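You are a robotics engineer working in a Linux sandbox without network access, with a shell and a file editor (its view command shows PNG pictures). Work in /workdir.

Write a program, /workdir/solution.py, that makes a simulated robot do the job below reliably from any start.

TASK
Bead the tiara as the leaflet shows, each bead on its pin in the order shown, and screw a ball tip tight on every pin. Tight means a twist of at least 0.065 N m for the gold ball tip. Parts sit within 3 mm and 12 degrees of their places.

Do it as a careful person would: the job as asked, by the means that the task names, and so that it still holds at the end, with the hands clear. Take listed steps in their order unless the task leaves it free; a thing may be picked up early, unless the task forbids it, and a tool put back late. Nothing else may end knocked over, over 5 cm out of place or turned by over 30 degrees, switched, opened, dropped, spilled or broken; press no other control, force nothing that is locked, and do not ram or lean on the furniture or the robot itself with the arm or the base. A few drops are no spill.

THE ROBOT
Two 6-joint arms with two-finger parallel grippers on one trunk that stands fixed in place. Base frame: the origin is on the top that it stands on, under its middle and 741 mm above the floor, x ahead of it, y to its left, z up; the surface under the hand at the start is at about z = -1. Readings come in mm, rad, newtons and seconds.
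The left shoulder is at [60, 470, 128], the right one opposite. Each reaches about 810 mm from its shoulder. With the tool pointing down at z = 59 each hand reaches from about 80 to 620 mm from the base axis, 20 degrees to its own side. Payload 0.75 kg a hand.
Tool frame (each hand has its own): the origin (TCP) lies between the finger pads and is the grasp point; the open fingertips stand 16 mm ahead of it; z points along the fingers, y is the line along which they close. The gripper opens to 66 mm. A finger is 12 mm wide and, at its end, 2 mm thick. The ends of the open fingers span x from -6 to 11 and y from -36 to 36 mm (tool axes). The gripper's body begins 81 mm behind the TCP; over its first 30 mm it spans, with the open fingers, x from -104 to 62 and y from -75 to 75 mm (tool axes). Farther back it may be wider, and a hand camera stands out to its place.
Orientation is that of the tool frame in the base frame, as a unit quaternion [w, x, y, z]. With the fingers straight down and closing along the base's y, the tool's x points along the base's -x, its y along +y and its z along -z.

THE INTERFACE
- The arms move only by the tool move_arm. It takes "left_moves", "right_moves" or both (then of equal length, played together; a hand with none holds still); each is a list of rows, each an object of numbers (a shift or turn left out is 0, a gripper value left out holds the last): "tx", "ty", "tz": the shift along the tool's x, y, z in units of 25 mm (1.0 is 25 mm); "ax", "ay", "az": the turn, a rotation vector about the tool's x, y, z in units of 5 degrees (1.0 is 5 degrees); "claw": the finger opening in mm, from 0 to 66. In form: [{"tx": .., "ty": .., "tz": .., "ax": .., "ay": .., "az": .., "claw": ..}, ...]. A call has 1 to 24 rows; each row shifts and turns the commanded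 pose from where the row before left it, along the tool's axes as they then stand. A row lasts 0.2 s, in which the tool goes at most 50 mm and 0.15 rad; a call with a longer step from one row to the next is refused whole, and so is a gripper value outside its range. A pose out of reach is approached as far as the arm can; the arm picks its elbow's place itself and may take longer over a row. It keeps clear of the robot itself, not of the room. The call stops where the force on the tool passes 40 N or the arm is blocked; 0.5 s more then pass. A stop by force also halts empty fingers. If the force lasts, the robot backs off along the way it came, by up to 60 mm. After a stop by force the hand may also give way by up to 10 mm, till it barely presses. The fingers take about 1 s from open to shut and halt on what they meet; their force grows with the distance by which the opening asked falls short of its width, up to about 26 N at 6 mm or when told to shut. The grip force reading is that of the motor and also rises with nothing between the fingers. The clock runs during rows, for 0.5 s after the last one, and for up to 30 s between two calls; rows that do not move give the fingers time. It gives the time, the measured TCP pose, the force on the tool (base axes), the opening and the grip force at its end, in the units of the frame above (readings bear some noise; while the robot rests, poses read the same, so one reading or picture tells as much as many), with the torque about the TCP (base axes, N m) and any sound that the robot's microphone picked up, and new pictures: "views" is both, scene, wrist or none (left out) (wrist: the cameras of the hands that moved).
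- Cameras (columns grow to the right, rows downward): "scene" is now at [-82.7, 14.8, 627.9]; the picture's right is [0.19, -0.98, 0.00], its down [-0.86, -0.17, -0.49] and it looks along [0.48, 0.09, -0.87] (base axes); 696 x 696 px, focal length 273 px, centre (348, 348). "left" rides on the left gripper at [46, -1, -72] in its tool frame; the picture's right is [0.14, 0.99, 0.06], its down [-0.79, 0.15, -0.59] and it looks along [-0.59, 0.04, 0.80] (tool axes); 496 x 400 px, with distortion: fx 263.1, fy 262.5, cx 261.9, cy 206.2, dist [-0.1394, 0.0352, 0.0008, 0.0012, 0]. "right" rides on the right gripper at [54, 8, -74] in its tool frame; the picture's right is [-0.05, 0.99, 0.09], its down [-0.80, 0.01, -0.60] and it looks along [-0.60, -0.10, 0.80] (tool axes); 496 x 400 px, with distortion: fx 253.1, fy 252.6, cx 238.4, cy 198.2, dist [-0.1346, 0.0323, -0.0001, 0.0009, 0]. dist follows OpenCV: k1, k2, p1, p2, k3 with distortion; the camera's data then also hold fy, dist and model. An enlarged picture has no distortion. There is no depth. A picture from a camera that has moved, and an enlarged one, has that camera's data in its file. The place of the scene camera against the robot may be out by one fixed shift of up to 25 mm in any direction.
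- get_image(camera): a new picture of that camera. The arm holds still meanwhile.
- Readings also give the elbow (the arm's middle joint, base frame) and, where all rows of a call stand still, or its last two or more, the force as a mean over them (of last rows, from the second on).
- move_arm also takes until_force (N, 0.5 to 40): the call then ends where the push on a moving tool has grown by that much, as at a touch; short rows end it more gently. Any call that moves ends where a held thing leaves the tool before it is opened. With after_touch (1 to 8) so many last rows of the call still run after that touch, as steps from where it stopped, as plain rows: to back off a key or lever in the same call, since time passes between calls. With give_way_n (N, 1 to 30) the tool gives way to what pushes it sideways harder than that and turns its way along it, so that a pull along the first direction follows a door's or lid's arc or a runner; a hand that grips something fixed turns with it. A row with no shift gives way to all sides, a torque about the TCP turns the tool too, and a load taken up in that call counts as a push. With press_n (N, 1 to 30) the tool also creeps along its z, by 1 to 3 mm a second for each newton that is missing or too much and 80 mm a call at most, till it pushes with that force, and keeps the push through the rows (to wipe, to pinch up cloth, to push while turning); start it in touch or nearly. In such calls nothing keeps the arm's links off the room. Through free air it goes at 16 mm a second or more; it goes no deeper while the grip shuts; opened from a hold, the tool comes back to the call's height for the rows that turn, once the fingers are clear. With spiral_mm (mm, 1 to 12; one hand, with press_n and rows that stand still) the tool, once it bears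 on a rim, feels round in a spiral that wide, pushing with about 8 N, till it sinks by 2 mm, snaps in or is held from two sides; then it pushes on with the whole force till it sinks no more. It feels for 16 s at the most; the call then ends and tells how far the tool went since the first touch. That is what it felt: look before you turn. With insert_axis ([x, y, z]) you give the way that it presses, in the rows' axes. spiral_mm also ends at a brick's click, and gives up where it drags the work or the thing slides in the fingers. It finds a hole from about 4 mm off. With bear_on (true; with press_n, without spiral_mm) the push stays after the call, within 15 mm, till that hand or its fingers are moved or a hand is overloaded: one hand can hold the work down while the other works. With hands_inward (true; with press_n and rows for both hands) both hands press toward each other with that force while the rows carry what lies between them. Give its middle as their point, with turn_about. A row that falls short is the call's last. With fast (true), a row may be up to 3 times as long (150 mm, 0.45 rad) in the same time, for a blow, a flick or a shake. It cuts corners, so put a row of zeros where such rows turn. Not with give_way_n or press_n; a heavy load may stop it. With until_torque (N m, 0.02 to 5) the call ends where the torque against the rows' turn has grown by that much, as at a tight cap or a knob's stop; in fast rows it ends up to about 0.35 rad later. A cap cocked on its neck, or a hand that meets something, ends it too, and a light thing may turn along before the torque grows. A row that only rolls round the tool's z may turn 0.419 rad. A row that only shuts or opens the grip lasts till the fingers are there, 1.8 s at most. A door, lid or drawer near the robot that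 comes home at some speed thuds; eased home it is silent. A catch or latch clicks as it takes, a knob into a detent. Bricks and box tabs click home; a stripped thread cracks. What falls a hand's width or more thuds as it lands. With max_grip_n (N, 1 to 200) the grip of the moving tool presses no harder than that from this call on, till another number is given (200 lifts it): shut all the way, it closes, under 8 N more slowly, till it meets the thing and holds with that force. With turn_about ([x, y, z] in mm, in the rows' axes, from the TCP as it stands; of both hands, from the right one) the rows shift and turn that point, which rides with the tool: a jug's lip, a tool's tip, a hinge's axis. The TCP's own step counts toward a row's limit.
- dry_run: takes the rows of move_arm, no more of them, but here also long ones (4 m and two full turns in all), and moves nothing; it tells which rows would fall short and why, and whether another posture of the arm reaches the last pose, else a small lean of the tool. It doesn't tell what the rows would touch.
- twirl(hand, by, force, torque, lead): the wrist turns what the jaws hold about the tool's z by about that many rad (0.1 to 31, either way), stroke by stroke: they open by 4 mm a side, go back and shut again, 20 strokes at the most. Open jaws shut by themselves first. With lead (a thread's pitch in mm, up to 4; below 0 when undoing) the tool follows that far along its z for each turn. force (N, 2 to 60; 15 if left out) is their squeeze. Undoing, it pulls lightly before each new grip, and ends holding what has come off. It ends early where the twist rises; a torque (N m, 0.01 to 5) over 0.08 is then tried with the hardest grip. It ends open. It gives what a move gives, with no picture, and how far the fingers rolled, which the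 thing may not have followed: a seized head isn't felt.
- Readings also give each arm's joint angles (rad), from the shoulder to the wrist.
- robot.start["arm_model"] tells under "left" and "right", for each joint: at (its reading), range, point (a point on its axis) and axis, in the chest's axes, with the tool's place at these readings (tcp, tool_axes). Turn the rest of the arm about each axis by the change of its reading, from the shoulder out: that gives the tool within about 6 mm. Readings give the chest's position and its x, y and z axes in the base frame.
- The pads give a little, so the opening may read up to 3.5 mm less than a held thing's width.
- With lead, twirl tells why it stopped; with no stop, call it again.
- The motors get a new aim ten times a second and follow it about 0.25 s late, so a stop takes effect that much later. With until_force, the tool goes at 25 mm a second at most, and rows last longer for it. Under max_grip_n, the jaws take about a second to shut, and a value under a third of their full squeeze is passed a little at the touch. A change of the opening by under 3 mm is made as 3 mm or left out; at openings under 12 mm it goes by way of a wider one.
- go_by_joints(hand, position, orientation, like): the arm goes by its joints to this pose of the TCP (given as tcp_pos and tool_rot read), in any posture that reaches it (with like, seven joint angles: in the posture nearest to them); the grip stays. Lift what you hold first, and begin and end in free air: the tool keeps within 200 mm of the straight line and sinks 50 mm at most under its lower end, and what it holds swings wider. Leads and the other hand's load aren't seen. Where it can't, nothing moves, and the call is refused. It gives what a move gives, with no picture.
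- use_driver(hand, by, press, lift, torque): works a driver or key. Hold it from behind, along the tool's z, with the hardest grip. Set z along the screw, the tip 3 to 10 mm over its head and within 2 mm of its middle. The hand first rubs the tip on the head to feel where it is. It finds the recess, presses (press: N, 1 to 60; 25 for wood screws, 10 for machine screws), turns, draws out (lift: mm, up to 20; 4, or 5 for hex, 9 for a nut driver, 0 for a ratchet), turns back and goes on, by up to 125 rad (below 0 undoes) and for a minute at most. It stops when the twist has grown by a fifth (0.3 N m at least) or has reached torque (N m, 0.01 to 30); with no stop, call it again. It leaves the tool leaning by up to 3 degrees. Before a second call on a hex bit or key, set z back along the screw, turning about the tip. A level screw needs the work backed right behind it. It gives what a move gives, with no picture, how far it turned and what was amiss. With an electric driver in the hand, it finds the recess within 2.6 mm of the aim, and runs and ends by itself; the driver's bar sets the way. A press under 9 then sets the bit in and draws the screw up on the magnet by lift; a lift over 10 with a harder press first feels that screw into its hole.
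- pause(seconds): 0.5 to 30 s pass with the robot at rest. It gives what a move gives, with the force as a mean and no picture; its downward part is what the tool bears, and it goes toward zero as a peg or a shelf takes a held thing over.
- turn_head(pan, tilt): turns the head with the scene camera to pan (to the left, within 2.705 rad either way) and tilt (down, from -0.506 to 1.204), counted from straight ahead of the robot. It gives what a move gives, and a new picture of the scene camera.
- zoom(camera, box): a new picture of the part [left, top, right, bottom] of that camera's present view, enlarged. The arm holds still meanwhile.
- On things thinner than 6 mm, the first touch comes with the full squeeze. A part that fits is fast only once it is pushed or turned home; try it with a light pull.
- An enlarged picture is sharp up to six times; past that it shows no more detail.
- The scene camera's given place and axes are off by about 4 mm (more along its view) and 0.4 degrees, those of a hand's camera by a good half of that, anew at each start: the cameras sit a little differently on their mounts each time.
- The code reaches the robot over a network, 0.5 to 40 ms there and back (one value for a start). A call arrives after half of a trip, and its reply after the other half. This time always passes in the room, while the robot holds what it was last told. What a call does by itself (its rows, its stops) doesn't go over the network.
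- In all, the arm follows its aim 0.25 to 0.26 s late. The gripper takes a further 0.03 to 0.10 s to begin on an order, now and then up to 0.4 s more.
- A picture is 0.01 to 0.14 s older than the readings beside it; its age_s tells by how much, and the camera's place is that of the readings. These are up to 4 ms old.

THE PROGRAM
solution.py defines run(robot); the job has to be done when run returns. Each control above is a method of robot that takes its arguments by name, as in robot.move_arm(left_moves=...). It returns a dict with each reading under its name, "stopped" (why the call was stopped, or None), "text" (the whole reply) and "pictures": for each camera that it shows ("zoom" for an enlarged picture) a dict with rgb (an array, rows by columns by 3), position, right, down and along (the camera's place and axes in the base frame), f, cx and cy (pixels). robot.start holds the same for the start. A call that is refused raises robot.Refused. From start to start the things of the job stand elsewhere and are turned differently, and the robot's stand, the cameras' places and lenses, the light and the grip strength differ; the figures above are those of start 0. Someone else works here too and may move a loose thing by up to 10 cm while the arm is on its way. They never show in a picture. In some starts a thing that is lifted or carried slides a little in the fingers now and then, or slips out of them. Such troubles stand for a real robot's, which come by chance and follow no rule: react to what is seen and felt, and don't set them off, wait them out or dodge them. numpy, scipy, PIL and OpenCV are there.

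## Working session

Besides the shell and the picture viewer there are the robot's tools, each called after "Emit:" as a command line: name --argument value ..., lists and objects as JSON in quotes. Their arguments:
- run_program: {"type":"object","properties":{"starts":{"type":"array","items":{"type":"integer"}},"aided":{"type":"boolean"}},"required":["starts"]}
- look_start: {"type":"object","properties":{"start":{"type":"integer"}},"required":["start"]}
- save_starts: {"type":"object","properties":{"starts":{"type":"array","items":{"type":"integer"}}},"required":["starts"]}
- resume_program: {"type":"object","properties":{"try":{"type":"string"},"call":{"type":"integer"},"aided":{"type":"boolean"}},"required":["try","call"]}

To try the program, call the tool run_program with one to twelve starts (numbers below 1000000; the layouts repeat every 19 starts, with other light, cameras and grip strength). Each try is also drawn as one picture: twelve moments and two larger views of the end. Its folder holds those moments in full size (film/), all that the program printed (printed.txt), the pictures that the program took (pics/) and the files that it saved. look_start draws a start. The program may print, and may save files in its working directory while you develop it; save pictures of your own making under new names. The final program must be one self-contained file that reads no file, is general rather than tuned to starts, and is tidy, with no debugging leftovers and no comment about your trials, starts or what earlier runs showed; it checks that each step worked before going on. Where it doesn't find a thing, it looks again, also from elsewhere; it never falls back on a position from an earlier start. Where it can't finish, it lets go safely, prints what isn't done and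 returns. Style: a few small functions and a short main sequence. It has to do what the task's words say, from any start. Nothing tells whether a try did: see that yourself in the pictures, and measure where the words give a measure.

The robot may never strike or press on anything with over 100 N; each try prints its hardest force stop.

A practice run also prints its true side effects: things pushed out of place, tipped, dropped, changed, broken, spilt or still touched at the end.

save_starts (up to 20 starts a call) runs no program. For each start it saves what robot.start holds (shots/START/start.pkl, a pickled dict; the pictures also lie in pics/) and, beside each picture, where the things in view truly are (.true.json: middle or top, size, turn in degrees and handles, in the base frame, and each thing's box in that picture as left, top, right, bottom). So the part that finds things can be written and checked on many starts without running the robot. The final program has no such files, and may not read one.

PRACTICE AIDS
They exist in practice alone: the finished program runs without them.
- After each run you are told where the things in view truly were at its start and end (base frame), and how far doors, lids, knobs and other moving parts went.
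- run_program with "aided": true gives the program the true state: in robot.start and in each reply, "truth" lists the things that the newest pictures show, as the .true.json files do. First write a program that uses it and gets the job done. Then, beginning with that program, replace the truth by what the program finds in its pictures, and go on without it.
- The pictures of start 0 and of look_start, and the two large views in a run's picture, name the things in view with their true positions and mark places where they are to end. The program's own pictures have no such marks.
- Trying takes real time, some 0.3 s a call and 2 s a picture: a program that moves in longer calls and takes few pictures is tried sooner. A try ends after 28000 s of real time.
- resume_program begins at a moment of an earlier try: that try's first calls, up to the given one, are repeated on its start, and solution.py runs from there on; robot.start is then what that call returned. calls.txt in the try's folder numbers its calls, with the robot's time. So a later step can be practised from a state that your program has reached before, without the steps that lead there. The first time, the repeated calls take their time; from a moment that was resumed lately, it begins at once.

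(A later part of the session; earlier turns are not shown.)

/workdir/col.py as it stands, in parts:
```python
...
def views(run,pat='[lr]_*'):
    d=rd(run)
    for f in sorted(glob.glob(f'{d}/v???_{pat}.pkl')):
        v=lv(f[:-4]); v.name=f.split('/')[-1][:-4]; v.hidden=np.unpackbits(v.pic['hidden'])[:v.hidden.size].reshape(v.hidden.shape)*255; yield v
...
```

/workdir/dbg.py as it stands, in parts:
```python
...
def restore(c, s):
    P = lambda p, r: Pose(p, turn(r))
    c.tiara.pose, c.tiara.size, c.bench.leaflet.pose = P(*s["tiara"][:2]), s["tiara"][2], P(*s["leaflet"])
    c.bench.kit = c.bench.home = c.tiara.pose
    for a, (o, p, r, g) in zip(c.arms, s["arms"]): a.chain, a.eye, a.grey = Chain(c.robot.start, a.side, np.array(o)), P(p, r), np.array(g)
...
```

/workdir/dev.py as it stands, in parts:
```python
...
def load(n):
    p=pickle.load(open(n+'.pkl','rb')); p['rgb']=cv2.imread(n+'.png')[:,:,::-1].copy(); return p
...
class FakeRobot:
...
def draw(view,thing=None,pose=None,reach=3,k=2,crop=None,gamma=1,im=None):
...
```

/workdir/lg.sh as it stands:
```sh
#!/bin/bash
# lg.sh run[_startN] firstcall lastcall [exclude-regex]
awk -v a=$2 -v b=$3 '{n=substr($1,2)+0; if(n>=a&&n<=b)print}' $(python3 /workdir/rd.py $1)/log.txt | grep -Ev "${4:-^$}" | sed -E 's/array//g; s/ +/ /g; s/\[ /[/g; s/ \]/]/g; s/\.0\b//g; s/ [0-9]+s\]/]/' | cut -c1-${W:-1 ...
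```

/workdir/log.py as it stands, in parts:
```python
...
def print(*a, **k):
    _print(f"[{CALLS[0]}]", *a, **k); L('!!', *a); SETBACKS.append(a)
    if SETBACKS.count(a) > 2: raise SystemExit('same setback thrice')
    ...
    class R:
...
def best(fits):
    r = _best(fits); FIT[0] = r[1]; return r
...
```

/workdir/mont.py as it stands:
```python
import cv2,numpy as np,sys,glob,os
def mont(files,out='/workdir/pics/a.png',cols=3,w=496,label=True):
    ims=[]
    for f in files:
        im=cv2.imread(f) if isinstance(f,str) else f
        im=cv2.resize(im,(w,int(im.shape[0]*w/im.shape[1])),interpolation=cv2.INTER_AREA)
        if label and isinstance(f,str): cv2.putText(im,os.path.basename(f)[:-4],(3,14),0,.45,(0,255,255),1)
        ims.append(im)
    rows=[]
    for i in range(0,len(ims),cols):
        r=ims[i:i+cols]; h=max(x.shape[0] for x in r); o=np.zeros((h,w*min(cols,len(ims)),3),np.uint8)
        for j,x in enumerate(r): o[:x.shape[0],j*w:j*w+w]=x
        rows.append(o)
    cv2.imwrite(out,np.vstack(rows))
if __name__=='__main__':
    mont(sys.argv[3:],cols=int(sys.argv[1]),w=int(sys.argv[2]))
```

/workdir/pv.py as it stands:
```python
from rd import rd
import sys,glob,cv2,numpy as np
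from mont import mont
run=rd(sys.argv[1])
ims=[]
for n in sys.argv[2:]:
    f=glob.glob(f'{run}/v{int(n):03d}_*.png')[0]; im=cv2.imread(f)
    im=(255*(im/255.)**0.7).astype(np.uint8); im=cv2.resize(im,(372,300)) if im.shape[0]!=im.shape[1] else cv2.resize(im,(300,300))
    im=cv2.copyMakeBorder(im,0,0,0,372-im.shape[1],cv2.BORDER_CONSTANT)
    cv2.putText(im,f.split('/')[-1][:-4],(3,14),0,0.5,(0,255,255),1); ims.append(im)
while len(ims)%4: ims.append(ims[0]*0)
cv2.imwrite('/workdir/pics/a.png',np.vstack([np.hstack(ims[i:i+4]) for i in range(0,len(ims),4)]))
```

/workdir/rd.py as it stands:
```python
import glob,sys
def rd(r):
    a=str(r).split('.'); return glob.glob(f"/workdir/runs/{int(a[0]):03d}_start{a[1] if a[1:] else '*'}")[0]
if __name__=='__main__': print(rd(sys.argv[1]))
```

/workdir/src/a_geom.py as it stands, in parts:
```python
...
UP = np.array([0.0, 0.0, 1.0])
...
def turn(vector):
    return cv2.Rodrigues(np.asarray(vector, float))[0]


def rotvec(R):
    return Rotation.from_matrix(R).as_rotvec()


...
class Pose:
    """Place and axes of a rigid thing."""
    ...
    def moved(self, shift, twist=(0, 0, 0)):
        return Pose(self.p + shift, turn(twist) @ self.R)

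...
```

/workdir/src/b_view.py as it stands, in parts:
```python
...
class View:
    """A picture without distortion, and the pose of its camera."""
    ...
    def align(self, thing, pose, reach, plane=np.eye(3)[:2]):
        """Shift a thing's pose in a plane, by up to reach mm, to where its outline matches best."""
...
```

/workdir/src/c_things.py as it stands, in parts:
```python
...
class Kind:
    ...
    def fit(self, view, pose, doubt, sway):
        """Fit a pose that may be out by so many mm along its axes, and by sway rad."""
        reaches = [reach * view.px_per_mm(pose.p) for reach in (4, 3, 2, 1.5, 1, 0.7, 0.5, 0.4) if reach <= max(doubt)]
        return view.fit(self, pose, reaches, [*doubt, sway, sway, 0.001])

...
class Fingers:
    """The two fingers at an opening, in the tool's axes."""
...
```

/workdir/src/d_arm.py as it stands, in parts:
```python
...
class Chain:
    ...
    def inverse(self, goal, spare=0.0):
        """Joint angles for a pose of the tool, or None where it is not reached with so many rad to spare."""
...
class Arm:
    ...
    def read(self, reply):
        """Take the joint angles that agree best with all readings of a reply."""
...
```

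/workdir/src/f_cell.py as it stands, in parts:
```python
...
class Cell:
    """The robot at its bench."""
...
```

View /workdir/runs/035_start75/film.png

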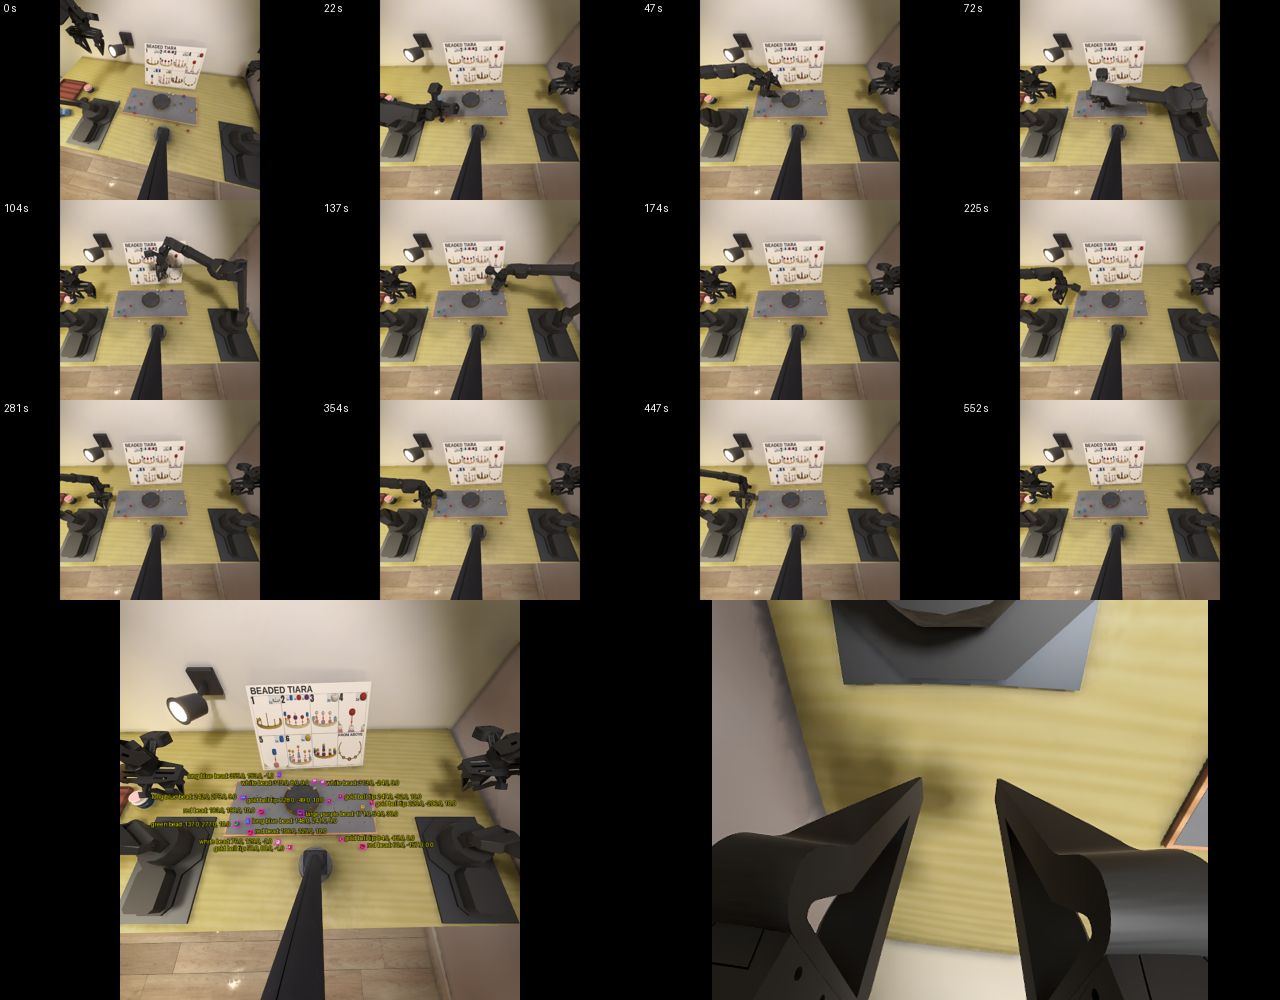

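```bash
cd /workdir && grep -h calibrated runs/03[45]*/log.txt | cut -c1-150; W=200 ./lg.sh 35.75 60 281 | grep learn | head -44
```

```text
[51 v18 110s] calibrated [243.34  -9.16  11.07] 1.004 [ 0.7 -0.  -0.2 -2.9  1.  -3.4] [ 0.9  0.4  0.1 -0.3 -1.7  6.9]
[50 v17 110s] calibrated [336.49 -36.05  10.6 ] 1.075 [-0.6 -0.7 -0.1  2.5 -0.  -0.3] [-1.  -0.4  0.1  2.   0.7  0.9]
[55 v19 113s] calibrated [232.23  50.66   4.66] 0.943 [ 1.6 -0.8 -0.3 -2.   0.3  1.7] [ 1.4  0.9 -0.6 -3.8  0.8  0.5]
[45 v17 106s] calibrated [356.22  43.8   10.33] 1.01 [ 2.   0.4  0.3 -3.6 -1.9 -2.2] [-1.6 -0.2  0.4  2.6  1.1  1.1]
[49 v18 112s] calibrated [312.19 103.52   2.61] 0.953 [ 1.6  0.4 -0.3 -3.8  0.2  0.6] [ 0.1 -0.1 -0.1  0.4 -0.  -2.4]
[50 v18 124s] calibrated [265.7  -20.84  11.47] 1.047 [ 0.8 -0.1  0.1 -2.2 -0.8 -2.3] [-1.9 -0.1  0.1  4.4  0.7  1.4]
[54 v19 131s] calibrated [355.25  21.17   6.57] 1.02 [-0.9 -0.3  0.2  2.9  1.3 -1.1] [-0.  -0.2 -0.  -0.5  1.5 -1.9]
[48 v16 115s] calibrated [350.12  -9.72   5.2 ] 1.034 [ 0.3  0.5 -0.4 -1.2 -2.3  1.9] [ 0.2  0.9 -0.9 -0.3 -2.1  1.3]
[54 v16 118s] calibrated [232.72  52.8    3.39] 0.954 [ 1.3 -0.8  0.4 -1.3  0.1  1. ] [ 1.3  0.7 -0.3 -3.7  0.4  0.8]
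[64 v24] learn purp 0.69 [310.6 -108.7 11.5] lean 0 az 0 lead 0.33 true[2.4 0.7 0.5] tilt 0 yaw -162
[66 v25] learn purp 0.72 [309.9 -109.1 11.8] lean 0 az 0 lead 0.63 true[3.1 1.1 0.2] tilt 0 yaw -162
[68 v26] learn purp 0.67 [310.3 -109.2 11.7] lean 0 az 0 lead 0.95 true[2.7 1.2 0.3] tilt 0 yaw -162
[87 v29] learn blue 0.82 [167.3 374.8 -2.2] lean 89 az -1 lead 0.53 true[4.7 1.2 1.2] tilt 90 yaw -180
[90 v30] learn blue 0.60 [169. 373.1 -3.6] lean 91 az -0 lead 1.11 true[3. 2.9 2.6] tilt 90 yaw -180
[93 v31] learn blue 0.87 [165.7 376.2 -5.4] lean 85 az 0 lead 0.97 true[6.3 -0.2 4.4] tilt 90 yaw -180
[95 v32] learn blue 0.76 [165. 377.2 -5.7] lean 86 az 1 lead 1.29 true[7. -1.2 4.7] tilt 90 yaw -180
[109 v40] learn blue 0.81 [167.1 374.7 -2.6] lean 89 az -1 lead 0.53 true[4.9 1.3 0.6] tilt 90 yaw -90
[112 v41] learn blue 0.60 [169. 372.9 -4.1] lean 91 az 0 lead 1.09 true[3. 3.1 2.1] tilt 90 yaw -90
[115 v42] learn blue 0.85 [165.6 376.3 -6.2] lean 89 az -1 lead 1.00 true[6.4 -0.3 4.2] tilt 90 yaw -90
[117 v43] learn blue 0.65 [165.4 378.6 -4.6] lean 88 az -0 lead 1.45 true[6.6 -2.6 2.6] tilt 90 yaw -90
[131 v51] learn blue 0.74 [167.6 377.1 -2.4] lean 92 az 2 lead 0.33 true[4.4 1.9 0.4] tilt 90 yaw 91
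[134 v52] learn blue 0.57 [169.1 376.3 -4.1] lean 92 az 2 lead 0.67 true[2.9 2.7 2.1] tilt 90 yaw 91
[137 v53] learn blue 0.79 [165.3 379.8 -6.6] lean 88 az -1 lead 0.92 true[6.7 -0.8 4.6] tilt 90 yaw 91
[139 v54] learn blue 0.82 [165.7 381.2 -6.7] lean 89 az -0 lead 1.02 true[6.3 -2.2 4.7] tilt 90 yaw 91
[153 v62] learn blue 0.74 [167.8 376.9 -2.2] lean 92 az 2 lead 0.30 true[4.2 3.1 0.2] tilt 90 yaw 89
[156 v63] learn blue 0.57 [168.9 376.6 -4.2] lean 92 az 1 lead 0.62 true[3.1 3.4 2.2] tilt 90 yaw 89
[158 v64] learn blue 0.69 [169.1 376.9 -4.7] lean 92 az 0 lead 1.07 true[2.9 3.1 2.7] tilt 90 yaw 89
[174 v72] learn blue 0.74 [167.9 376.5 -2.4] lean 92 az 3 lead 0.35 true[4.1 2.5 0.4] tilt 90 yaw 91
[177 v73] learn blue 0.56 [169.1 376.1 -4.3] lean 92 az 2 lead 0.72 true[2.9 2.9 2.3] tilt 90 yaw 91
[179 v74] learn blue 0.81 [169.3 382.2 -5.6] lean 91 az 1 lead 1.06 true[2.7 -3.2 3.6] tilt 90 yaw 91
[181 v75] learn blue 0.69 [166.4 381.7 -5.2] lean 90 az 2 lead 1.58 true[5.6 -2.7 3.2] tilt 90 yaw 91
[196 v83] learn blue 0.70 [167.6 380. -2.4] lean 92 az 4 lead 0.24 true[4.4 3. 0.4] tilt 90 yaw 92
[199 v84] learn blue 0.54 [168.8 379.5 -4.2] lean 92 az 3 lead 0.61 true[3.2 3.5 2.2] tilt 90 yaw 92
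[201 v85] learn blue 0.78 [167.3 385.3 -6.9] lean 94 az 0 lead 0.91 true[4.7 -2.3 4.9] tilt 90 yaw 92
[203 v86] learn blue 0.81 [166.3 385. -7.4] lean 94 az 0 lead 0.91 true[5.7 -2. 5.4] tilt 90 yaw 92
[217 v94] learn blue 0.70 [167.5 380.6 -2.4] lean 92 az 4 lead 0.29 true[4.5 2.4 0.4] tilt 90 yaw 92
[220 v95] learn blue 0.57 [169. 379.8 -4.1] lean 92 az 3 lead 0.71 true[3. 3.2 2.1] tilt 90 yaw 92
[222 v96] learn blue 0.80 [167.4 385.6 -6.6] lean 93 az 0 lead 0.85 true[4.6 -2.6 4.6] tilt 90 yaw 92
[224 v97] learn blue 0.66 [165.7 386.8 -6.5] lean 90 az -1 lead 1.20 true[6.3 -3.8 4.5] tilt 90 yaw 92
[238 v105] learn blue 0.74 [167.5 381.7 -2.3] lean 92 az 3 lead 0.33 true[4.5 2.3 0.3] tilt 90 yaw 91
[241 v106] learn blue 0.61 [168.8 381.2 -4.3] lean 93 az 2 lead 0.71 true[3.2 2.8 2.3] tilt 90 yaw 91
[244 v107] learn blue 0.76 [168. 382. -2.9] lean 91 az 1 lead 1.53 true[4. 2. 0.9] tilt 90 yaw 91
[257 v109] learn blue 0.86 [226.8 63.3 21.7] lean 92 az 121 lead 0.36 true[5.2 -6.3 -0.7] tilt 90 yaw -149
[259 v110] learn blue 0.95 [225.9 56.9 15.5] lean 90 az 121 lead 0.29 true[6.1 0.1 5.5] tilt 90 yaw -149
[261 v111] learn blue 0.93 [226.5 60.4 19.5] lean 91 az 121 lead 1.56 true[5.5 -3.4 1.5] tilt 90 yaw -149
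[263 v112] learn blue 0.93 [226.1 61.5 20.] lean 90 az 121 lead 2.08 true[5.9 -4.5 1.] tilt 90 yaw -149
```

```bash
cd /workdir && W=330 ./lg.sh 35.75 0 162 | grep reply | head; python3 pv.py 35.75 29 30 31 32 109 110 112 113; ls runs/035_start75 | grep -E "v0[01].*png" | tr '\n' ' '
```

```text
[97 v32] reply: left joints allow a turn about the tool's z of: [3.142, -2.793] | stops so far: 1, the hardest at 40 N | stopped in row 3 (left hand): the force on the tool passed its limit at 40 N (the readings are from after the stop); the commanded pose is now the measured
[119 v43] reply: left joints allow a turn about the tool's z of: [3.491, -2.443] | stops so far: 2, the hardest at 44 N | stopped in row 3 (left hand): the force on the tool passed its limit at 44 N (the readings are from after the stop); the commanded pose is now the measured
[141 v54] reply: left joints allow a turn about the tool's z of: [3.142, -2.793] | stops so far: 3, the hardest at 45 N | stopped in row 3 (left hand): the force on the tool passed its limit at 45 N (the readings are from after the stop); the commanded pose is now the measured
[161 v64] reply: left joints allow a turn about the tool's z of: [0, -5.934] | stops so far: 4, the hardest at 45 N | stopped in row 1 (left hand): the force on the tool passed its limit at 43 N (the readings are from after the stop); the commanded pose is now the measured o
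v000_s.png v001_l_sight_tiara.png v002_l_sight_tiara.png v003_l_sight_tiara.png v004_l_sight_tiara.png v005_l_sight_tiara.png v006_l_sight_tiara.png v007_l_sight_tiara.png v008_l_sight_tiara.png v009_r_sight_tiara.png v010_r_sight_tiara.png v011_r_sight_tiara.png v012_r_sight_tiara.png v013_r_sight_tiara.png v014_r_sight_tiara.png v015_r_sight_tiara.png v016_r_sight_tiara.png v017_s.png v018_s.png v019_s.png 
```

View /workdir/pics/a.png

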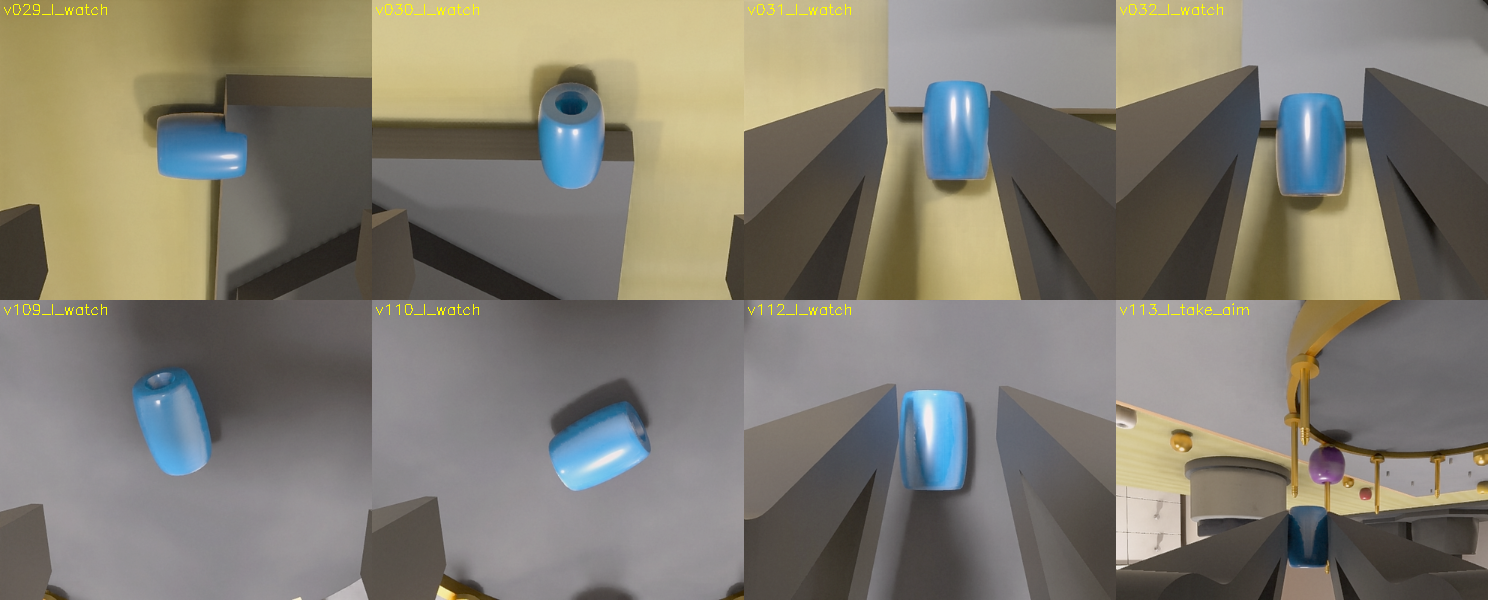

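```bash
cd /workdir && cat > cal.py <<'E'
# replay calibration sightings
from col import *
exec(open('dbg.py').read().split('def state')[1].join(['def state','']).split('def resumed')[0])
def cellof(run):
    d=rd(run); c=Cell(FakeRobot(d+'/start.pkl')); eyes=[a.eye for a in c.arms]; st=sorted(glob.glob(d+'/step*.pkl'),key=lambda f:int(f.split('step')[1][:-4]))
    restore(c,pickle.load(open(st[0],'rb'))); c.eyes0=eyes; return c
def sightings(run):
    f=f'pics/sight{run}.pkl'; c=cellof(run)
    if not os.path.exists(f):
        out=[]
        for v in views(run,'[lr]_sight_tiara'):
            p=v.pic; a=c.arms[p['side']=='right']; v.camera=a.chain.pose(p['q'])*a.eye; T=c.tiara
            pose,share=best(v.fit(T,v.align(T,T.pose.moved(UP*z),10),[6,6,4,4,3,2,2],[15]*3+[.06]*3) for z in (-4,0,4)); seen=v.camera.inverse()*pose
            out.append((int(p['side']=='right'),p['q'],seen.p/T.size,seen.R,share))
        pickle.dump(out,open(f,'wb'))
    return c,[(c.arms[i],q,Pose(p,R),s) for i,q,p,R,s in pickle.load(open(f,'rb'))]
if __name__=='__main__':
  for run in sys.argv[1:]:
    c,S=sightings(run); T=c.tiara; print(run,'eye shift',[(a.eye.p-e.p).round(1) for a,e in zip(c.arms,c.eyes0)])
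    for a,q,seen,s in S:
        t=a.chain.pose(q)*a.eye*Pose(seen.p*T.size,seen.R); print(' ',a.side[0],q.round(1),f'{s:.2f}',(t([-30,0,20])-T.pose([-30,0,20])).round(1),np.degrees(rotvec(t.R@T.pose.R.T)).round(1))
E
python3 cal.py 35.75 34.56
```

```text
35.75 eye shift [array([0., 0., 0.]), array([ 0.2, -0.7, -2. ])]
  l [ 1.3  0.2  1.3 -0.   1.6  1.3] 0.89 [-8.2  6.8 -0.4] [ 0.5  0.1 -0.2]
  l [ 0.8 -0.4  2.3  0.5  0.8 -1.4] 0.77 [ 1.6  3.6 -2. ] [ 0.2 -0.5  0.1]
  l [ 1.7 -0.2  2.2 -0.6  1.   1.9] 0.85 [-2.6  8.4 -5.6] [ 0.9  0.3 -0.1]
  l [ 0.8  0.8  0.8  0.5  2.  -1.8] 0.76 [ 1.5  0.8 -0.6] [ 0.4 -0.7 -0.5]
  l [ 0.7  0.4  1.6  0.6  1.4 -2.5] 0.75 [ 0.4 -2.3  0.9] [ 0.3 -0.5 -0.2]
  l [ 1.4  0.6  0.7 -0.1  2.   2.4] 0.82 [-7.5  1.2  0.2] [ 0.5 -0.5 -0.3]
  l [ 1.  -0.1  2.1  0.4  0.8  2.4] 0.62 [-6.  -1.5  2.5] [-0.3  0.3 -0.3]
  l [ 1.6  0.   1.9 -0.6  1.1 -2.2] 0.79 [-0.  -0.4  0.5] [-0.1 -0.5 -0.1]
  r [ 1.5  0.7  0.7 -0.3  1.7  1.5] 0.83 [ 0.8 -0.1 -0.3] [ 0.1 -0.   0.2]
  r [ 1.1 -0.1  2.   0.4  0.6 -1.2] 0.73 [0.2 0.9 1.6] [0.2 0.3 0. ]
  r [ 1.   0.5  1.3  0.5  1.3 -2.2] 0.72 [-0.5  0.1  0.7] [-0.2 -0.8 -0.3]
  r [ 1.3  0.2  1.6 -0.1  0.9  2.5] 0.85 [-0.1 -1.   0.9] [-0.4  0.2 -0.2]
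  r [0.9 0.4 1.3 0.7 1.3 2.2] 0.60 [-0.3 -0.1 -2.3] [0.6 1.1 0.5]
  r [ 0.8  0.7  0.8  0.6  1.7 -1.7] 0.80 [0.1 0.3 1.7] [ 0.6  0.7 -0.1]
  r [ 1.3  0.1  1.6 -0.1  1.  -1.8] 0.66 [-1.5  0.2 -0.3] [0.6 0.9 0.3]
  r [1.  0.7 0.8 0.5 1.6 2.5] 0.59 [ 0.4 -1.2 -0.6] [-0.1 -0.  -0.2]
34.56 eye shift [array([1.6, 1.9, 0.3]), array([ 1.2,  1.1, -4.3])]
  l [ 1.2  0.3  1.2 -0.   1.6  1.2] 0.88 [ 3.4  6.2 -0.8] [ 0.1 -0.9 -0.1]
  l [ 0.8 -0.3  2.3  0.5  0.8 -1.5] 0.83 [ 0.5 -5.   1.1] [-0.2 -0.6 -0.3]
  l [ 1.7 -0.2  2.1 -0.6  1.   1.9] 0.79 [6.5 3.1 1.6] [-0.  -0.3 -0.1]
  l [ 0.8  0.8  0.7  0.5  2.  -2.2] 0.77 [-5.3 -0.4 -0.1] [ 0.4 -1.  -0.2]
  l [ 0.8  0.2  1.6  0.5  1.2 -2.5] 0.73 [-4.5 -2.   0.2] [ 0.2 -1.3 -0. ]
  l [ 1.  -0.1  2.   0.4  0.8  2.3] 0.50 [-3.4  2.1 -2.2] [ 0.   0.2 -1.2]
  l [ 1.5  0.1  1.9 -0.6  1.  -2.2] 0.82 [-0.2  0.1 -1.5] [-0.4 -0.2  0.1]
  l [ 1.4  0.5  1.2 -0.4  1.6 -2.2] 0.75 [-1.7  1.2 -2.1] [-0.4 -0.6 -0.1]
  l [ 1.2 -0.4  2.4 -0.1  0.6  0.7] 0.77 [5.5 0.3 0.1] [ 0.  -0.7 -0.2]
  r [ 1.5  0.4  1.2 -0.2  1.5  0.9] 0.79 [-1.   0.6  0.6] [-0.3 -0.2  0.1]
  r [ 1.1 -0.1  2.   0.4  0.7 -1.1] 0.78 [-0.3 -0.1 -0.1] [ 0.1  0.4 -0.1]
  r [ 0.8  0.7  0.8  0.7  1.7 -2.2] 0.77 [ 1.4 -0.7  0.1] [-0.2 -0.3  0.1]
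  r [1.  0.7 0.7 0.5 1.6 2.6] 0.54 [ 1.3 -0.1 -0.5] [ 0.  -0.2 -0.4]
  r [ 0.8  0.3  1.5  0.7  1.3 -1. ] 0.76 [ 1.1 -0.6  0.7] [-0.2 -0.  -0. ]
  r [ 1.4  0.7  0.8 -0.2  1.6 -1.8] 0.59 [ 0.2  0.7 -0.5] [-0.1 -0.6 -0.1]
  r [ 1.3  0.1  1.5 -0.1  1.1 -1.8] 0.70 [-0.5 -0.   0.4] [0.2 0.7 0. ]
  r [1.2 0.1 1.8 0.3 0.6 2.2] 0.81 [-0.2 -0.1  0. ] [-0.3  0.3  0.2]
  r [0.8 0.4 1.3 0.7 1.3 2.2] 0.51 [-0.7  1.1 -2.7] [0.4 0.5 0.6]
  r [ 1.5 -0.1  2.  -0.4  0.7  0.3] 0.79 [-0.1 -0.3 -0.1] [-0.2  0.3 -0.1]
```

```bash
cd /workdir && cat > t1.py <<'E'
from cal import *
for run in sys.argv[1:]:
    c,S=sightings(run); S=[s for s in S if s[3]>.55]; near=c.tiara.pose; E=dict(zip(c.arms,c.eyes0))
    def misses(x):
        pose,size=Pose(x[:3],turn(UP*x[3])),x[4]; o=dict(zip(c.arms,x[5:].reshape(2,-1)))
        told=[a.nominal.pose(q+o[a][:6])*E[a].moved(o[a][6:9],o[a][9:12])*Pose(s.p*size,s.R) for a,q,s,_ in S]
        return np.r_[(x-prior)/doubt,np.ravel([np.r_[(t([-30,0,20])-pose([-30,0,20]))/.6,rotvec(t.R@pose.R.T)/.006] for t in told])]
    prior=np.r_[near.p,rotvec(near.R)[2],1,np.zeros(24)]; doubt=np.r_[25,25,10,.015,.05,[*np.radians([.8,.8,.8,3,2,5]),3,3,3,.004,.004,.004]*2]
    r=least_squares(misses,prior,x_scale=doubt,loss='soft_l1',f_scale=2); res=r.fun[len(prior):].reshape(-1,6)[:,:3]*.6; sd=np.sqrt(np.diag(np.linalg.inv(r.jac.T@r.jac)))
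    old=np.array([(a.chain.pose(q)*a.eye*Pose(s.p*c.tiara.size,s.R))([-30,0,20])-near([-30,0,20]) for a,q,s,_ in S]); side=np.array([a.side=='right' for a,*_ in S])
    for i,a in enumerate(c.arms):
        o=r.x[5:].reshape(2,-1)[i]; print(run,a.side[0],'finger',(a.eye.p-E[a].p).round(1),'free',o[6:9].round(1),np.degrees(o[9:]).round(1),'rms %.1f > %.1f'%(np.sqrt((old[side==i]**2).sum(1).mean()),np.sqrt((res[side==i]**2).sum(1).mean())),np.degrees(o[:6]).round(1),'size %.3f %.3f'%(c.tiara.size,r.x[4]))
print(sd[11:14])
E
(timeout 560 python3 t1.py 35.75 34.56 35.38 35.39 35.41 28 > s1.txt & timeout 560 python3 t1.py 35.42 35.44 34.40 34.55 29 > s2.txt; wait); cat s1.txt s2.txt | sed -E 's/ +/ /g; s/\[ /[/g'; ls runs/035_start75/pics | head -12
```

```text
35.75 l finger [0. 0. 0.] free [-3.6 -3.2 0.4] [0.1 -0.3 0. ] rms 6.6 > 0.7 [1.4 -0.4 -0.1 -1.6 -0.1 1.4] size 0.954 0.950
35.75 r finger [0.2 -0.7 -2. ] free [0.4 -1. -0.6] [-0.1 0.1 0. ] rms 1.5 > 1.1 [1.5 0.5 -0.3 -3.8 0.5 0.8] size 0.954 0.950
34.56 l finger [1.6 1.9 0.3] free [5.2 -1.3 -4.3] [0.1 -0.1 0. ] rms 5.3 > 0.6 [1.4 -0.4 -0. -1.6 -0.2 1.9] size 0.943 0.943
34.56 r finger [1.2 1.1 -4.3] free [1.1 0.5 -1.3] [-0.1 0. -0. ] rms 1.0 > 0.5 [1.5 0.6 -0.3 -3.8 0.6 0.2] size 0.943 0.943
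35.38 l finger [0.4 -0.7 -4.6] free [1. -0.3 -4. ] [0.1 -0.1 0. ] rms 1.0 > 0.9 [1.8 0.3 0.4 -3.6 -2.1 -2.3] size 1.010 1.012
35.38 r finger [0.2 -3.2 3.1] free [1. -3.7 3.2] [-0.1 -0.1 0. ] rms 1.4 > 1.4 [-1.8 -0. 0.3 2.6 1. 1.1] size 1.010 1.012
35.39 l finger [-1.7 -0.7 2.7] free [-1. -1.2 2.2] [0. 0.2 0. ] rms 1.1 > 0.5 [1.5 0.5 -0.3 -3.8 0.1 0.6] size 0.953 0.958
35.39 r finger [-1. -3.5 0.6] free [0.3 -4.2 0.7] [-0.3 -0.2 0. ] rms 0.9 > 0.8 [0.1 -0.2 0.2 0.4 -0.3 -2.4] size 0.953 0.958
35.41 l finger [-0.8 3. -0.3] free [-1.7 3.3 1.2] [0.1 0.1 -0. ] rms 0.9 > 0.9 [0.8 -0.2 0.2 -2.2 -0.7 -2.3] size 1.047 1.039
35.41 r finger [-0. -2.7 -0.5] free [-0.7 -2.7 1.7] [0.2 -0. 0. ] rms 0.9 > 0.5 [-1.8 -0.1 0. 4.3 0.8 1.5] size 1.047 1.039
28 l finger [2.5 -1. -3. ] free [1.8 -0.6 0.4] [0. -0.2 0. ] rms 1.1 > 0.9 [-0.1 -0.1 -0.1 0.5 1.2 1. ] size 0.933 0.921
28 r finger [-0.3 -1. 0.2] free [-1.3 -1.4 2.3] [-0.2 0. -0. ] rms 1.5 > 1.3 [1.2 0.7 -0.2 -3. 0.3 -3.7] size 0.933 0.921
[0.74 0.61 1.54]
35.42 l finger [0.3 -1.2 -0.1] free [0.2 -0.7 2.8] [0.2 -0. 0. ] rms 1.1 > 0.7 [-0.9 -0.3 0.3 3. 1.1 -1.3] size 1.020 1.019
35.42 r finger [0.1 -1.2 -5.5] free [1.3 -0.8 -5.5] [-0.1 -0.1 0. ] rms 1.1 > 0.6 [-0.2 0. -0. -0.4 1.5 -1.9] size 1.020 1.019
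35.44 l finger [-1.9 -1.2 0.8] free [-1.7 -1.3 2.6] [-0. -0.2 0. ] rms 1.2 > 1.0 [0.4 0.3 -0.3 -1.3 -2.3 1.9] size 1.034 1.028
35.44 r finger [-3.2 -1.4 1.8] free [-2.9 -2. 3.9] [-0.3 -0.2 0. ] rms 1.3 > 1.1 [0.2 0.6 -0.8 -0.2 -2.1 1.7] size 1.034 1.028
34.40 l finger [-2.4 -0.8 0.4] free [-1.8 -0.9 -1.9] [0.2 -0. 0. ] rms 1.4 > 1.1 [0.7 -0.1 0. -2.8 0.9 -3.2] size 1.004 1.012
34.40 r finger [1.7 -0.4 0.7] free [3.4 -0.3 0.4] [0.1 -0.2 0. ] rms 0.8 > 0.7 [0.9 0.2 0.3 -0.3 -1.9 6.7] size 1.004 1.012
34.55 l finger [0.2 2.3 -4.4] free [-0.9 2. -2.1] [0.2 0. -0. ] rms 0.9 > 0.6 [-0.7 -0.6 0. 2.5 -0. 0.2] size 1.075 1.062
34.55 r finger [-0.4 -0.8 -2.3] free [-1.6 -1.4 2.2] [0. 0. 0.] rms 1.1 > 0.7 [-0.9 -0.4 0.1 2. 0.6 0.7] size 1.075 1.062
29 l finger [-2.1 -0.5 -2. ] free [-2.6 -0.4 1.6] [0. -0. -0.] rms 0.8 > 0.7 [0.7 0.1 -0.4 -0.9 2. 0.8] size 0.993 0.984
29 r finger [3.8 1. -5.2] free [3.1 1.2 -2.4] [0.2 -0.1 -0. ] rms 0.7 > 0.5 [0.9 0.3 0.2 -2.5 1.5 -4.9] size 0.993 0.984
[0.68 0.57 1.42]
000_left.json
000_left.png
000_right.json
000_right.png
000_scene.json
000_scene.png
003_scene.json
003_scene.png
004_zoom.json
004_zoom.png
005_zoom.json
005_zoom.png
```

```bash
cd /workdir && cat > eye.py <<'E'
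from cal import *
import json
def eyeviews(run):
    """finger views of a run: (arm index, view)"""
    c=cellof(run); d=rd(run); saved={cv2.imread(f).sum() for f in glob.glob(d+'/v0[012]*.png')}; out=[]
    for f in sorted(glob.glob(d+'/pics/0[0-6]?_zoom.png')):
        im=cv2.imread(f)
        if im.shape[0]!=400 or im.sum() in saved: continue
        j=json.load(open(f[:-3]+'json')); j['rgb']=im[:,:,::-1].copy(); out.append((f[-12:-9],j))
    return c,out
if __name__=='__main__':
  ims=[]
  for run,shift in (('35.75',[-3.6,-3.2,0]),('34.56',[5.2,-1.3,-5])):
    c,vs=eyeviews(run); print([n for n,_ in vs],c.eyes0[0].p,c.eyes0[0].R,list(vs[0][1]))
    for n,j in vs[:2]:
        v=View(j,c.eyes0[0]); F=Fingers(66); pose,share=v.fit(F,Pose([0,0,0]),[12,12,8,6,4,3,2],[3,3,3,.001,.001,.001]); p2,s2=v.fit(F,Pose(-np.array(shift)),[6,4,3,2],[3,3,3,.001,.001,.001]); print(n,-pose.p,share,-p2.p,s2); ims.append(draw(v,F,pose,k=1,gamma=.6))
  mont(ims,cols=4,w=496)
E
python3 eye.py
```

```text
Traceback (most recent call last):
  File "/workdir/eye.py", line 14, in <module>
    c,vs=eyeviews(run); print([n for n,_ in vs],c.eyes0[0].p,c.eyes0[0].R,list(vs[0][1]))
                                                                               ~~^^^
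IndexError: list index out of range
```

View /workdir/pics/a.png

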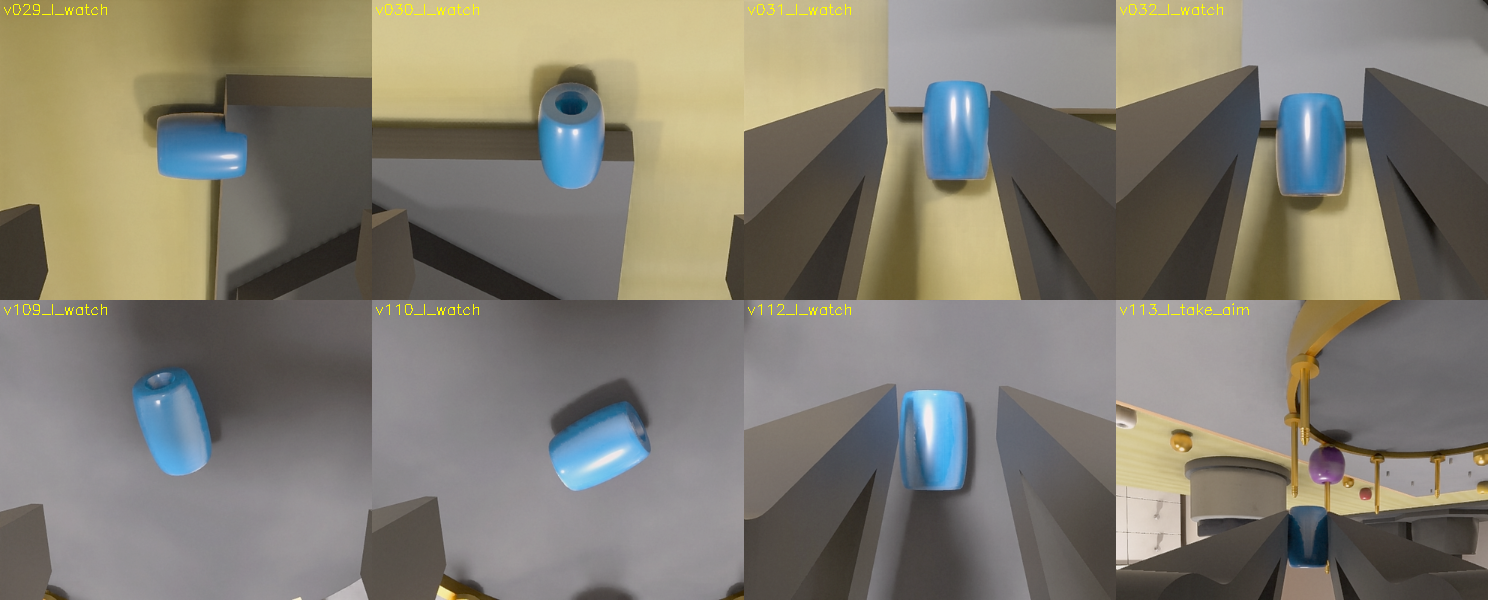

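```bash
cd /workdir && ls runs/035_start75/pics/*.png | head -22 | xargs -n1 basename | tr '\n' ' '; cat runs/035_start75/pics/005_zoom.json; python3 -c "
import cv2; print(cv2.imread('runs/035_start75/pics/005_zoom.png').shape, cv2.imread('runs/035_start75/v001_l_sight_tiara.png').shape)"; sed -i 's/im.shape\[0\]!=400/im.shape[0]==im.shape[1]/' eye.py; python3 eye.py
```

```text
000_left.png 000_right.png 000_scene.png 003_scene.png 004_zoom.png 005_zoom.png 008_zoom.png 009_zoom.png 012_zoom.png 013_zoom.png 016_zoom.png 017_zoom.png 021_zoom.png 022_zoom.png 025_zoom.png 026_zoom.png 030_zoom.png 031_zoom.png 034_zoom.png 035_zoom.png 039_zoom.png 040_zoom.png {"position": [123.9, 391.7, 241.4], "right": [-0.0396, 0.9974, 0.0603], "down": [0.8609, 0.0034, 0.5088], "along": [0.5073, 0.072, -0.8588], "f": 338.1, "cx": 279.1, "cy": 192.5, "age_s": 0.09}(394, 496, 3) (394, 496, 3)
['005', '008', '012', '016', '021', '025', '030', '034', '039', '041'] [ 46.46   1.22 -71.15] [[ 0.04 -0.86 -0.51]
 [ 1.    0.    0.07]
 [-0.06 -0.51  0.86]] ['position', 'right', 'down', 'along', 'f', 'cx', 'cy', 'age_s', 'rgb']
005 [-3.49 -2.53  1.04] 0.46362778198043475 [-4.11 -2.55 -1.77] 0.9570743448080581
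008 [-3.5  -2.53  1.04] 0.4649227800289602 [-4.12 -2.55 -1.77] 0.9572762568194593
['005', '008', '012', '039'] [ 49.61  -5.17 -72.09] [[ 0.05 -0.79 -0.61]
 [ 1.    0.05  0.01]
 [ 0.02 -0.61  0.79]] ['position', 'right', 'down', 'along', 'f', 'cx', 'cy', 'age_s', 'rgb']
005 [1.58 1.94 0.28] 0.5845109993862411 [ 4.92 -0.53 -7.22] 0.832291686197963
008 [ 3.3   0.52 -2.67] 0.46465092538903435 [ 4.88 -0.54 -7.24] 0.8793588158711577
```

```bash
cd /workdir && cat > t1.py <<'E'
from eye import *
for run in sys.argv[1:]:
    c,vs=eyeviews(run)
    for n,j in vs:
        i=int(j['position'][1]<-300 and n==vs[-1][0] or run not in('35.75','34.56') and n!=vs[0][0]); e=c.eyes0[i]; v=View(j,e); F=Fingers(66); t=time.time()
        starts=[v.align(F,Pose(e.axis*d),8,e.R.T[:2]) for d in (-9,-6,-3,0,3,6,9)]
        fits=[v.fit(F,s,[8,8,6,4,3,2],[5,5,5,.001,.001,.001]) for s in starts]; pose,share=best(fits)
        print(run,n,'lr'[i],(-pose.p).round(1),'old',(c.arms[i].eye.p-e.p).round(1),np.array([s for _,s in fits]))
E
timeout 560 python3 t1.py 35.75 34.56 35.38 35.39 35.41 28 35.42 35.44 34.40 34.55 29 | sed -E 's/ +/ /g; s/\[ /[/g'
```

```text
35.75 005 l [-4.1 -2.5 -2. ] old [0. 0. 0.] [0.61 0.96 0.96 0.96 0.97 0.97 0.44]
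35.75 008 l [-4.1 -2.5 -1.9] old [0. 0. 0.] [0.6 0.96 0.96 0.96 0.96 0.96 0.49]
35.75 012 l [-4.1 -2.6 -1.9] old [0. 0. 0.] [0.61 0.84 0.84 0.84 0.84 0.45 0.46]
35.75 016 l [-4.1 -2.5 -1.7] old [0. 0. 0.] [0.63 0.95 0.95 0.95 0.95 0.59 0.47]
35.75 021 l [-4.1 -2.5 -1.9] old [0. 0. 0.] [0.64 0.53 0.9 0.9 0.91 0.48 0.5 ]
35.75 025 l [-4.1 -2.5 -1.9] old [0. 0. 0.] [0.6 0.91 0.92 0.92 0.92 0.58 0.49]
35.75 030 l [-4.1 -2.5 -1.8] old [0. 0. 0.] [0.62 0.93 0.94 0.94 0.94 0.94 0.47]
35.75 034 l [-4.1 -2.6 -1.9] old [0. 0. 0.] [0.64 0.94 0.94 0.94 0.94 0.94 0.45]
35.75 039 l [-4.1 -2.5 -1.9] old [0. 0. 0.] [0.49 0.95 0.95 0.96 0.96 0.96 0.45]
35.75 041 r [0.2 -0.7 -2.1] old [0.2 -0.7 -2. ] [0.62 0.61 0.89 0.89 0.89 0.88 0.88]
34.56 005 l [4.9 -0.5 -7.3] old [1.6 1.9 0.3] [0.58 0.59 0.62 0.59 0.69 0.84 0.84]
34.56 008 l [4.9 -0.6 -7.4] old [1.6 1.9 0.3] [0.55 0.54 0.59 0.54 0.88 0.88 0.89]
34.56 012 l [5. -0.6 -7.3] old [1.6 1.9 0.3] [0.56 0.55 0.59 0.61 0.61 0.82 0.83]
34.56 039 r [1.3 1.1 -4.5] old [1.2 1.1 -4.3] [0.63 0.6 0.98 0.98 0.98 0.98 0.98]
35.38 006 l [0.6 -0.8 -5.1] old [0.4 -0.7 -4.6] [0.59 0.64 0.61 0.98 0.98 0.98 0.98]
35.38 031 r [0.2 -3.2 3. ] old [0.2 -3.2 3.1] [0.97 0.97 0.97 0.97 0.97 0.68 0.53]
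35.39 006 l [-1.7 -0.7 2.7] old [-1.7 -0.7 2.7] [0.72 0.91 0.9 0.9 0.89 0.6 0.46]
35.39 033 r [-0.9 -3.5 0.4] old [-1. -3.5 0.6] [0.61 0.96 0.96 0.96 0.96 0.96 0.48]
35.41 005 l [-0.8 3. -0.4] old [-0.8 3. -0.3] [0.6 0.86 0.86 0.86 0.86 0.86 0.46]
35.41 031 r [-0. -2.7 -0.4] old [-0. -2.7 -0.5] [0.64 0.59 0.93 0.93 0.93 0.93 0.48]
28 006 l [2.5 -1. -3.1] old [2.5 -1. -3. ] [0.49 0.64 0.58 0.97 0.97 0.97 0.96]
28 034 r [-0.3 -1. 0.4] old [-0.3 -1. 0.2] [0.59 0.96 0.96 0.96 0.96 0.96 0.46]
35.42 006 l [0.3 -1.2 -0.1] old [0.3 -1.2 -0.1] [0.65 0.74 0.86 0.86 0.86 0.85 0.5 ]
35.42 033 r [0.2 -1.2 -5.9] old [0.1 -1.2 -5.5] [0.67 0.62 0.6 0.97 0.97 0.97 0.97]
35.44 006 l [-1.9 -1.2 1. ] old [-1.9 -1.2 0.8] [0.57 0.92 0.92 0.91 0.92 0.54 0.44]
35.44 034 r [-3.3 -1.4 1.9] old [-3.2 -1.4 1.8] [0.7 0.94 0.94 0.94 0.93 0.56 0.43]
34.40 006 l [-2.5 -0.8 0.4] old [-2.4 -0.8 0.4] [0.62 0.96 0.96 0.96 0.95 0.64 0.46]
34.40 037 r [1.7 -0.4 0.8] old [1.7 -0.4 0.7] [0.62 0.97 0.97 0.97 0.97 0.97 0.5 ]
34.55 006 l [0.2 2.3 -4.7] old [0.2 2.3 -4.4] [0.48 0.61 0.91 0.92 0.92 0.92 0.92]
34.55 037 r [-0.4 -0.8 -2.3] old [-0.4 -0.8 -2.3] [0.67 0.62 0.95 0.95 0.94 0.94 0.64]
29 005 l [-2.1 -0.5 -2.1] old [-2.1 -0.5 -2. ] [0.6 0.89 0.9 0.9 0.89 0.89 0.62]
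29 034 r [3.9 1. -5.6] old [3.8 1. -5.2] [0.75 0.59 0.63 0.63 0.95 0.95 0.95]
```

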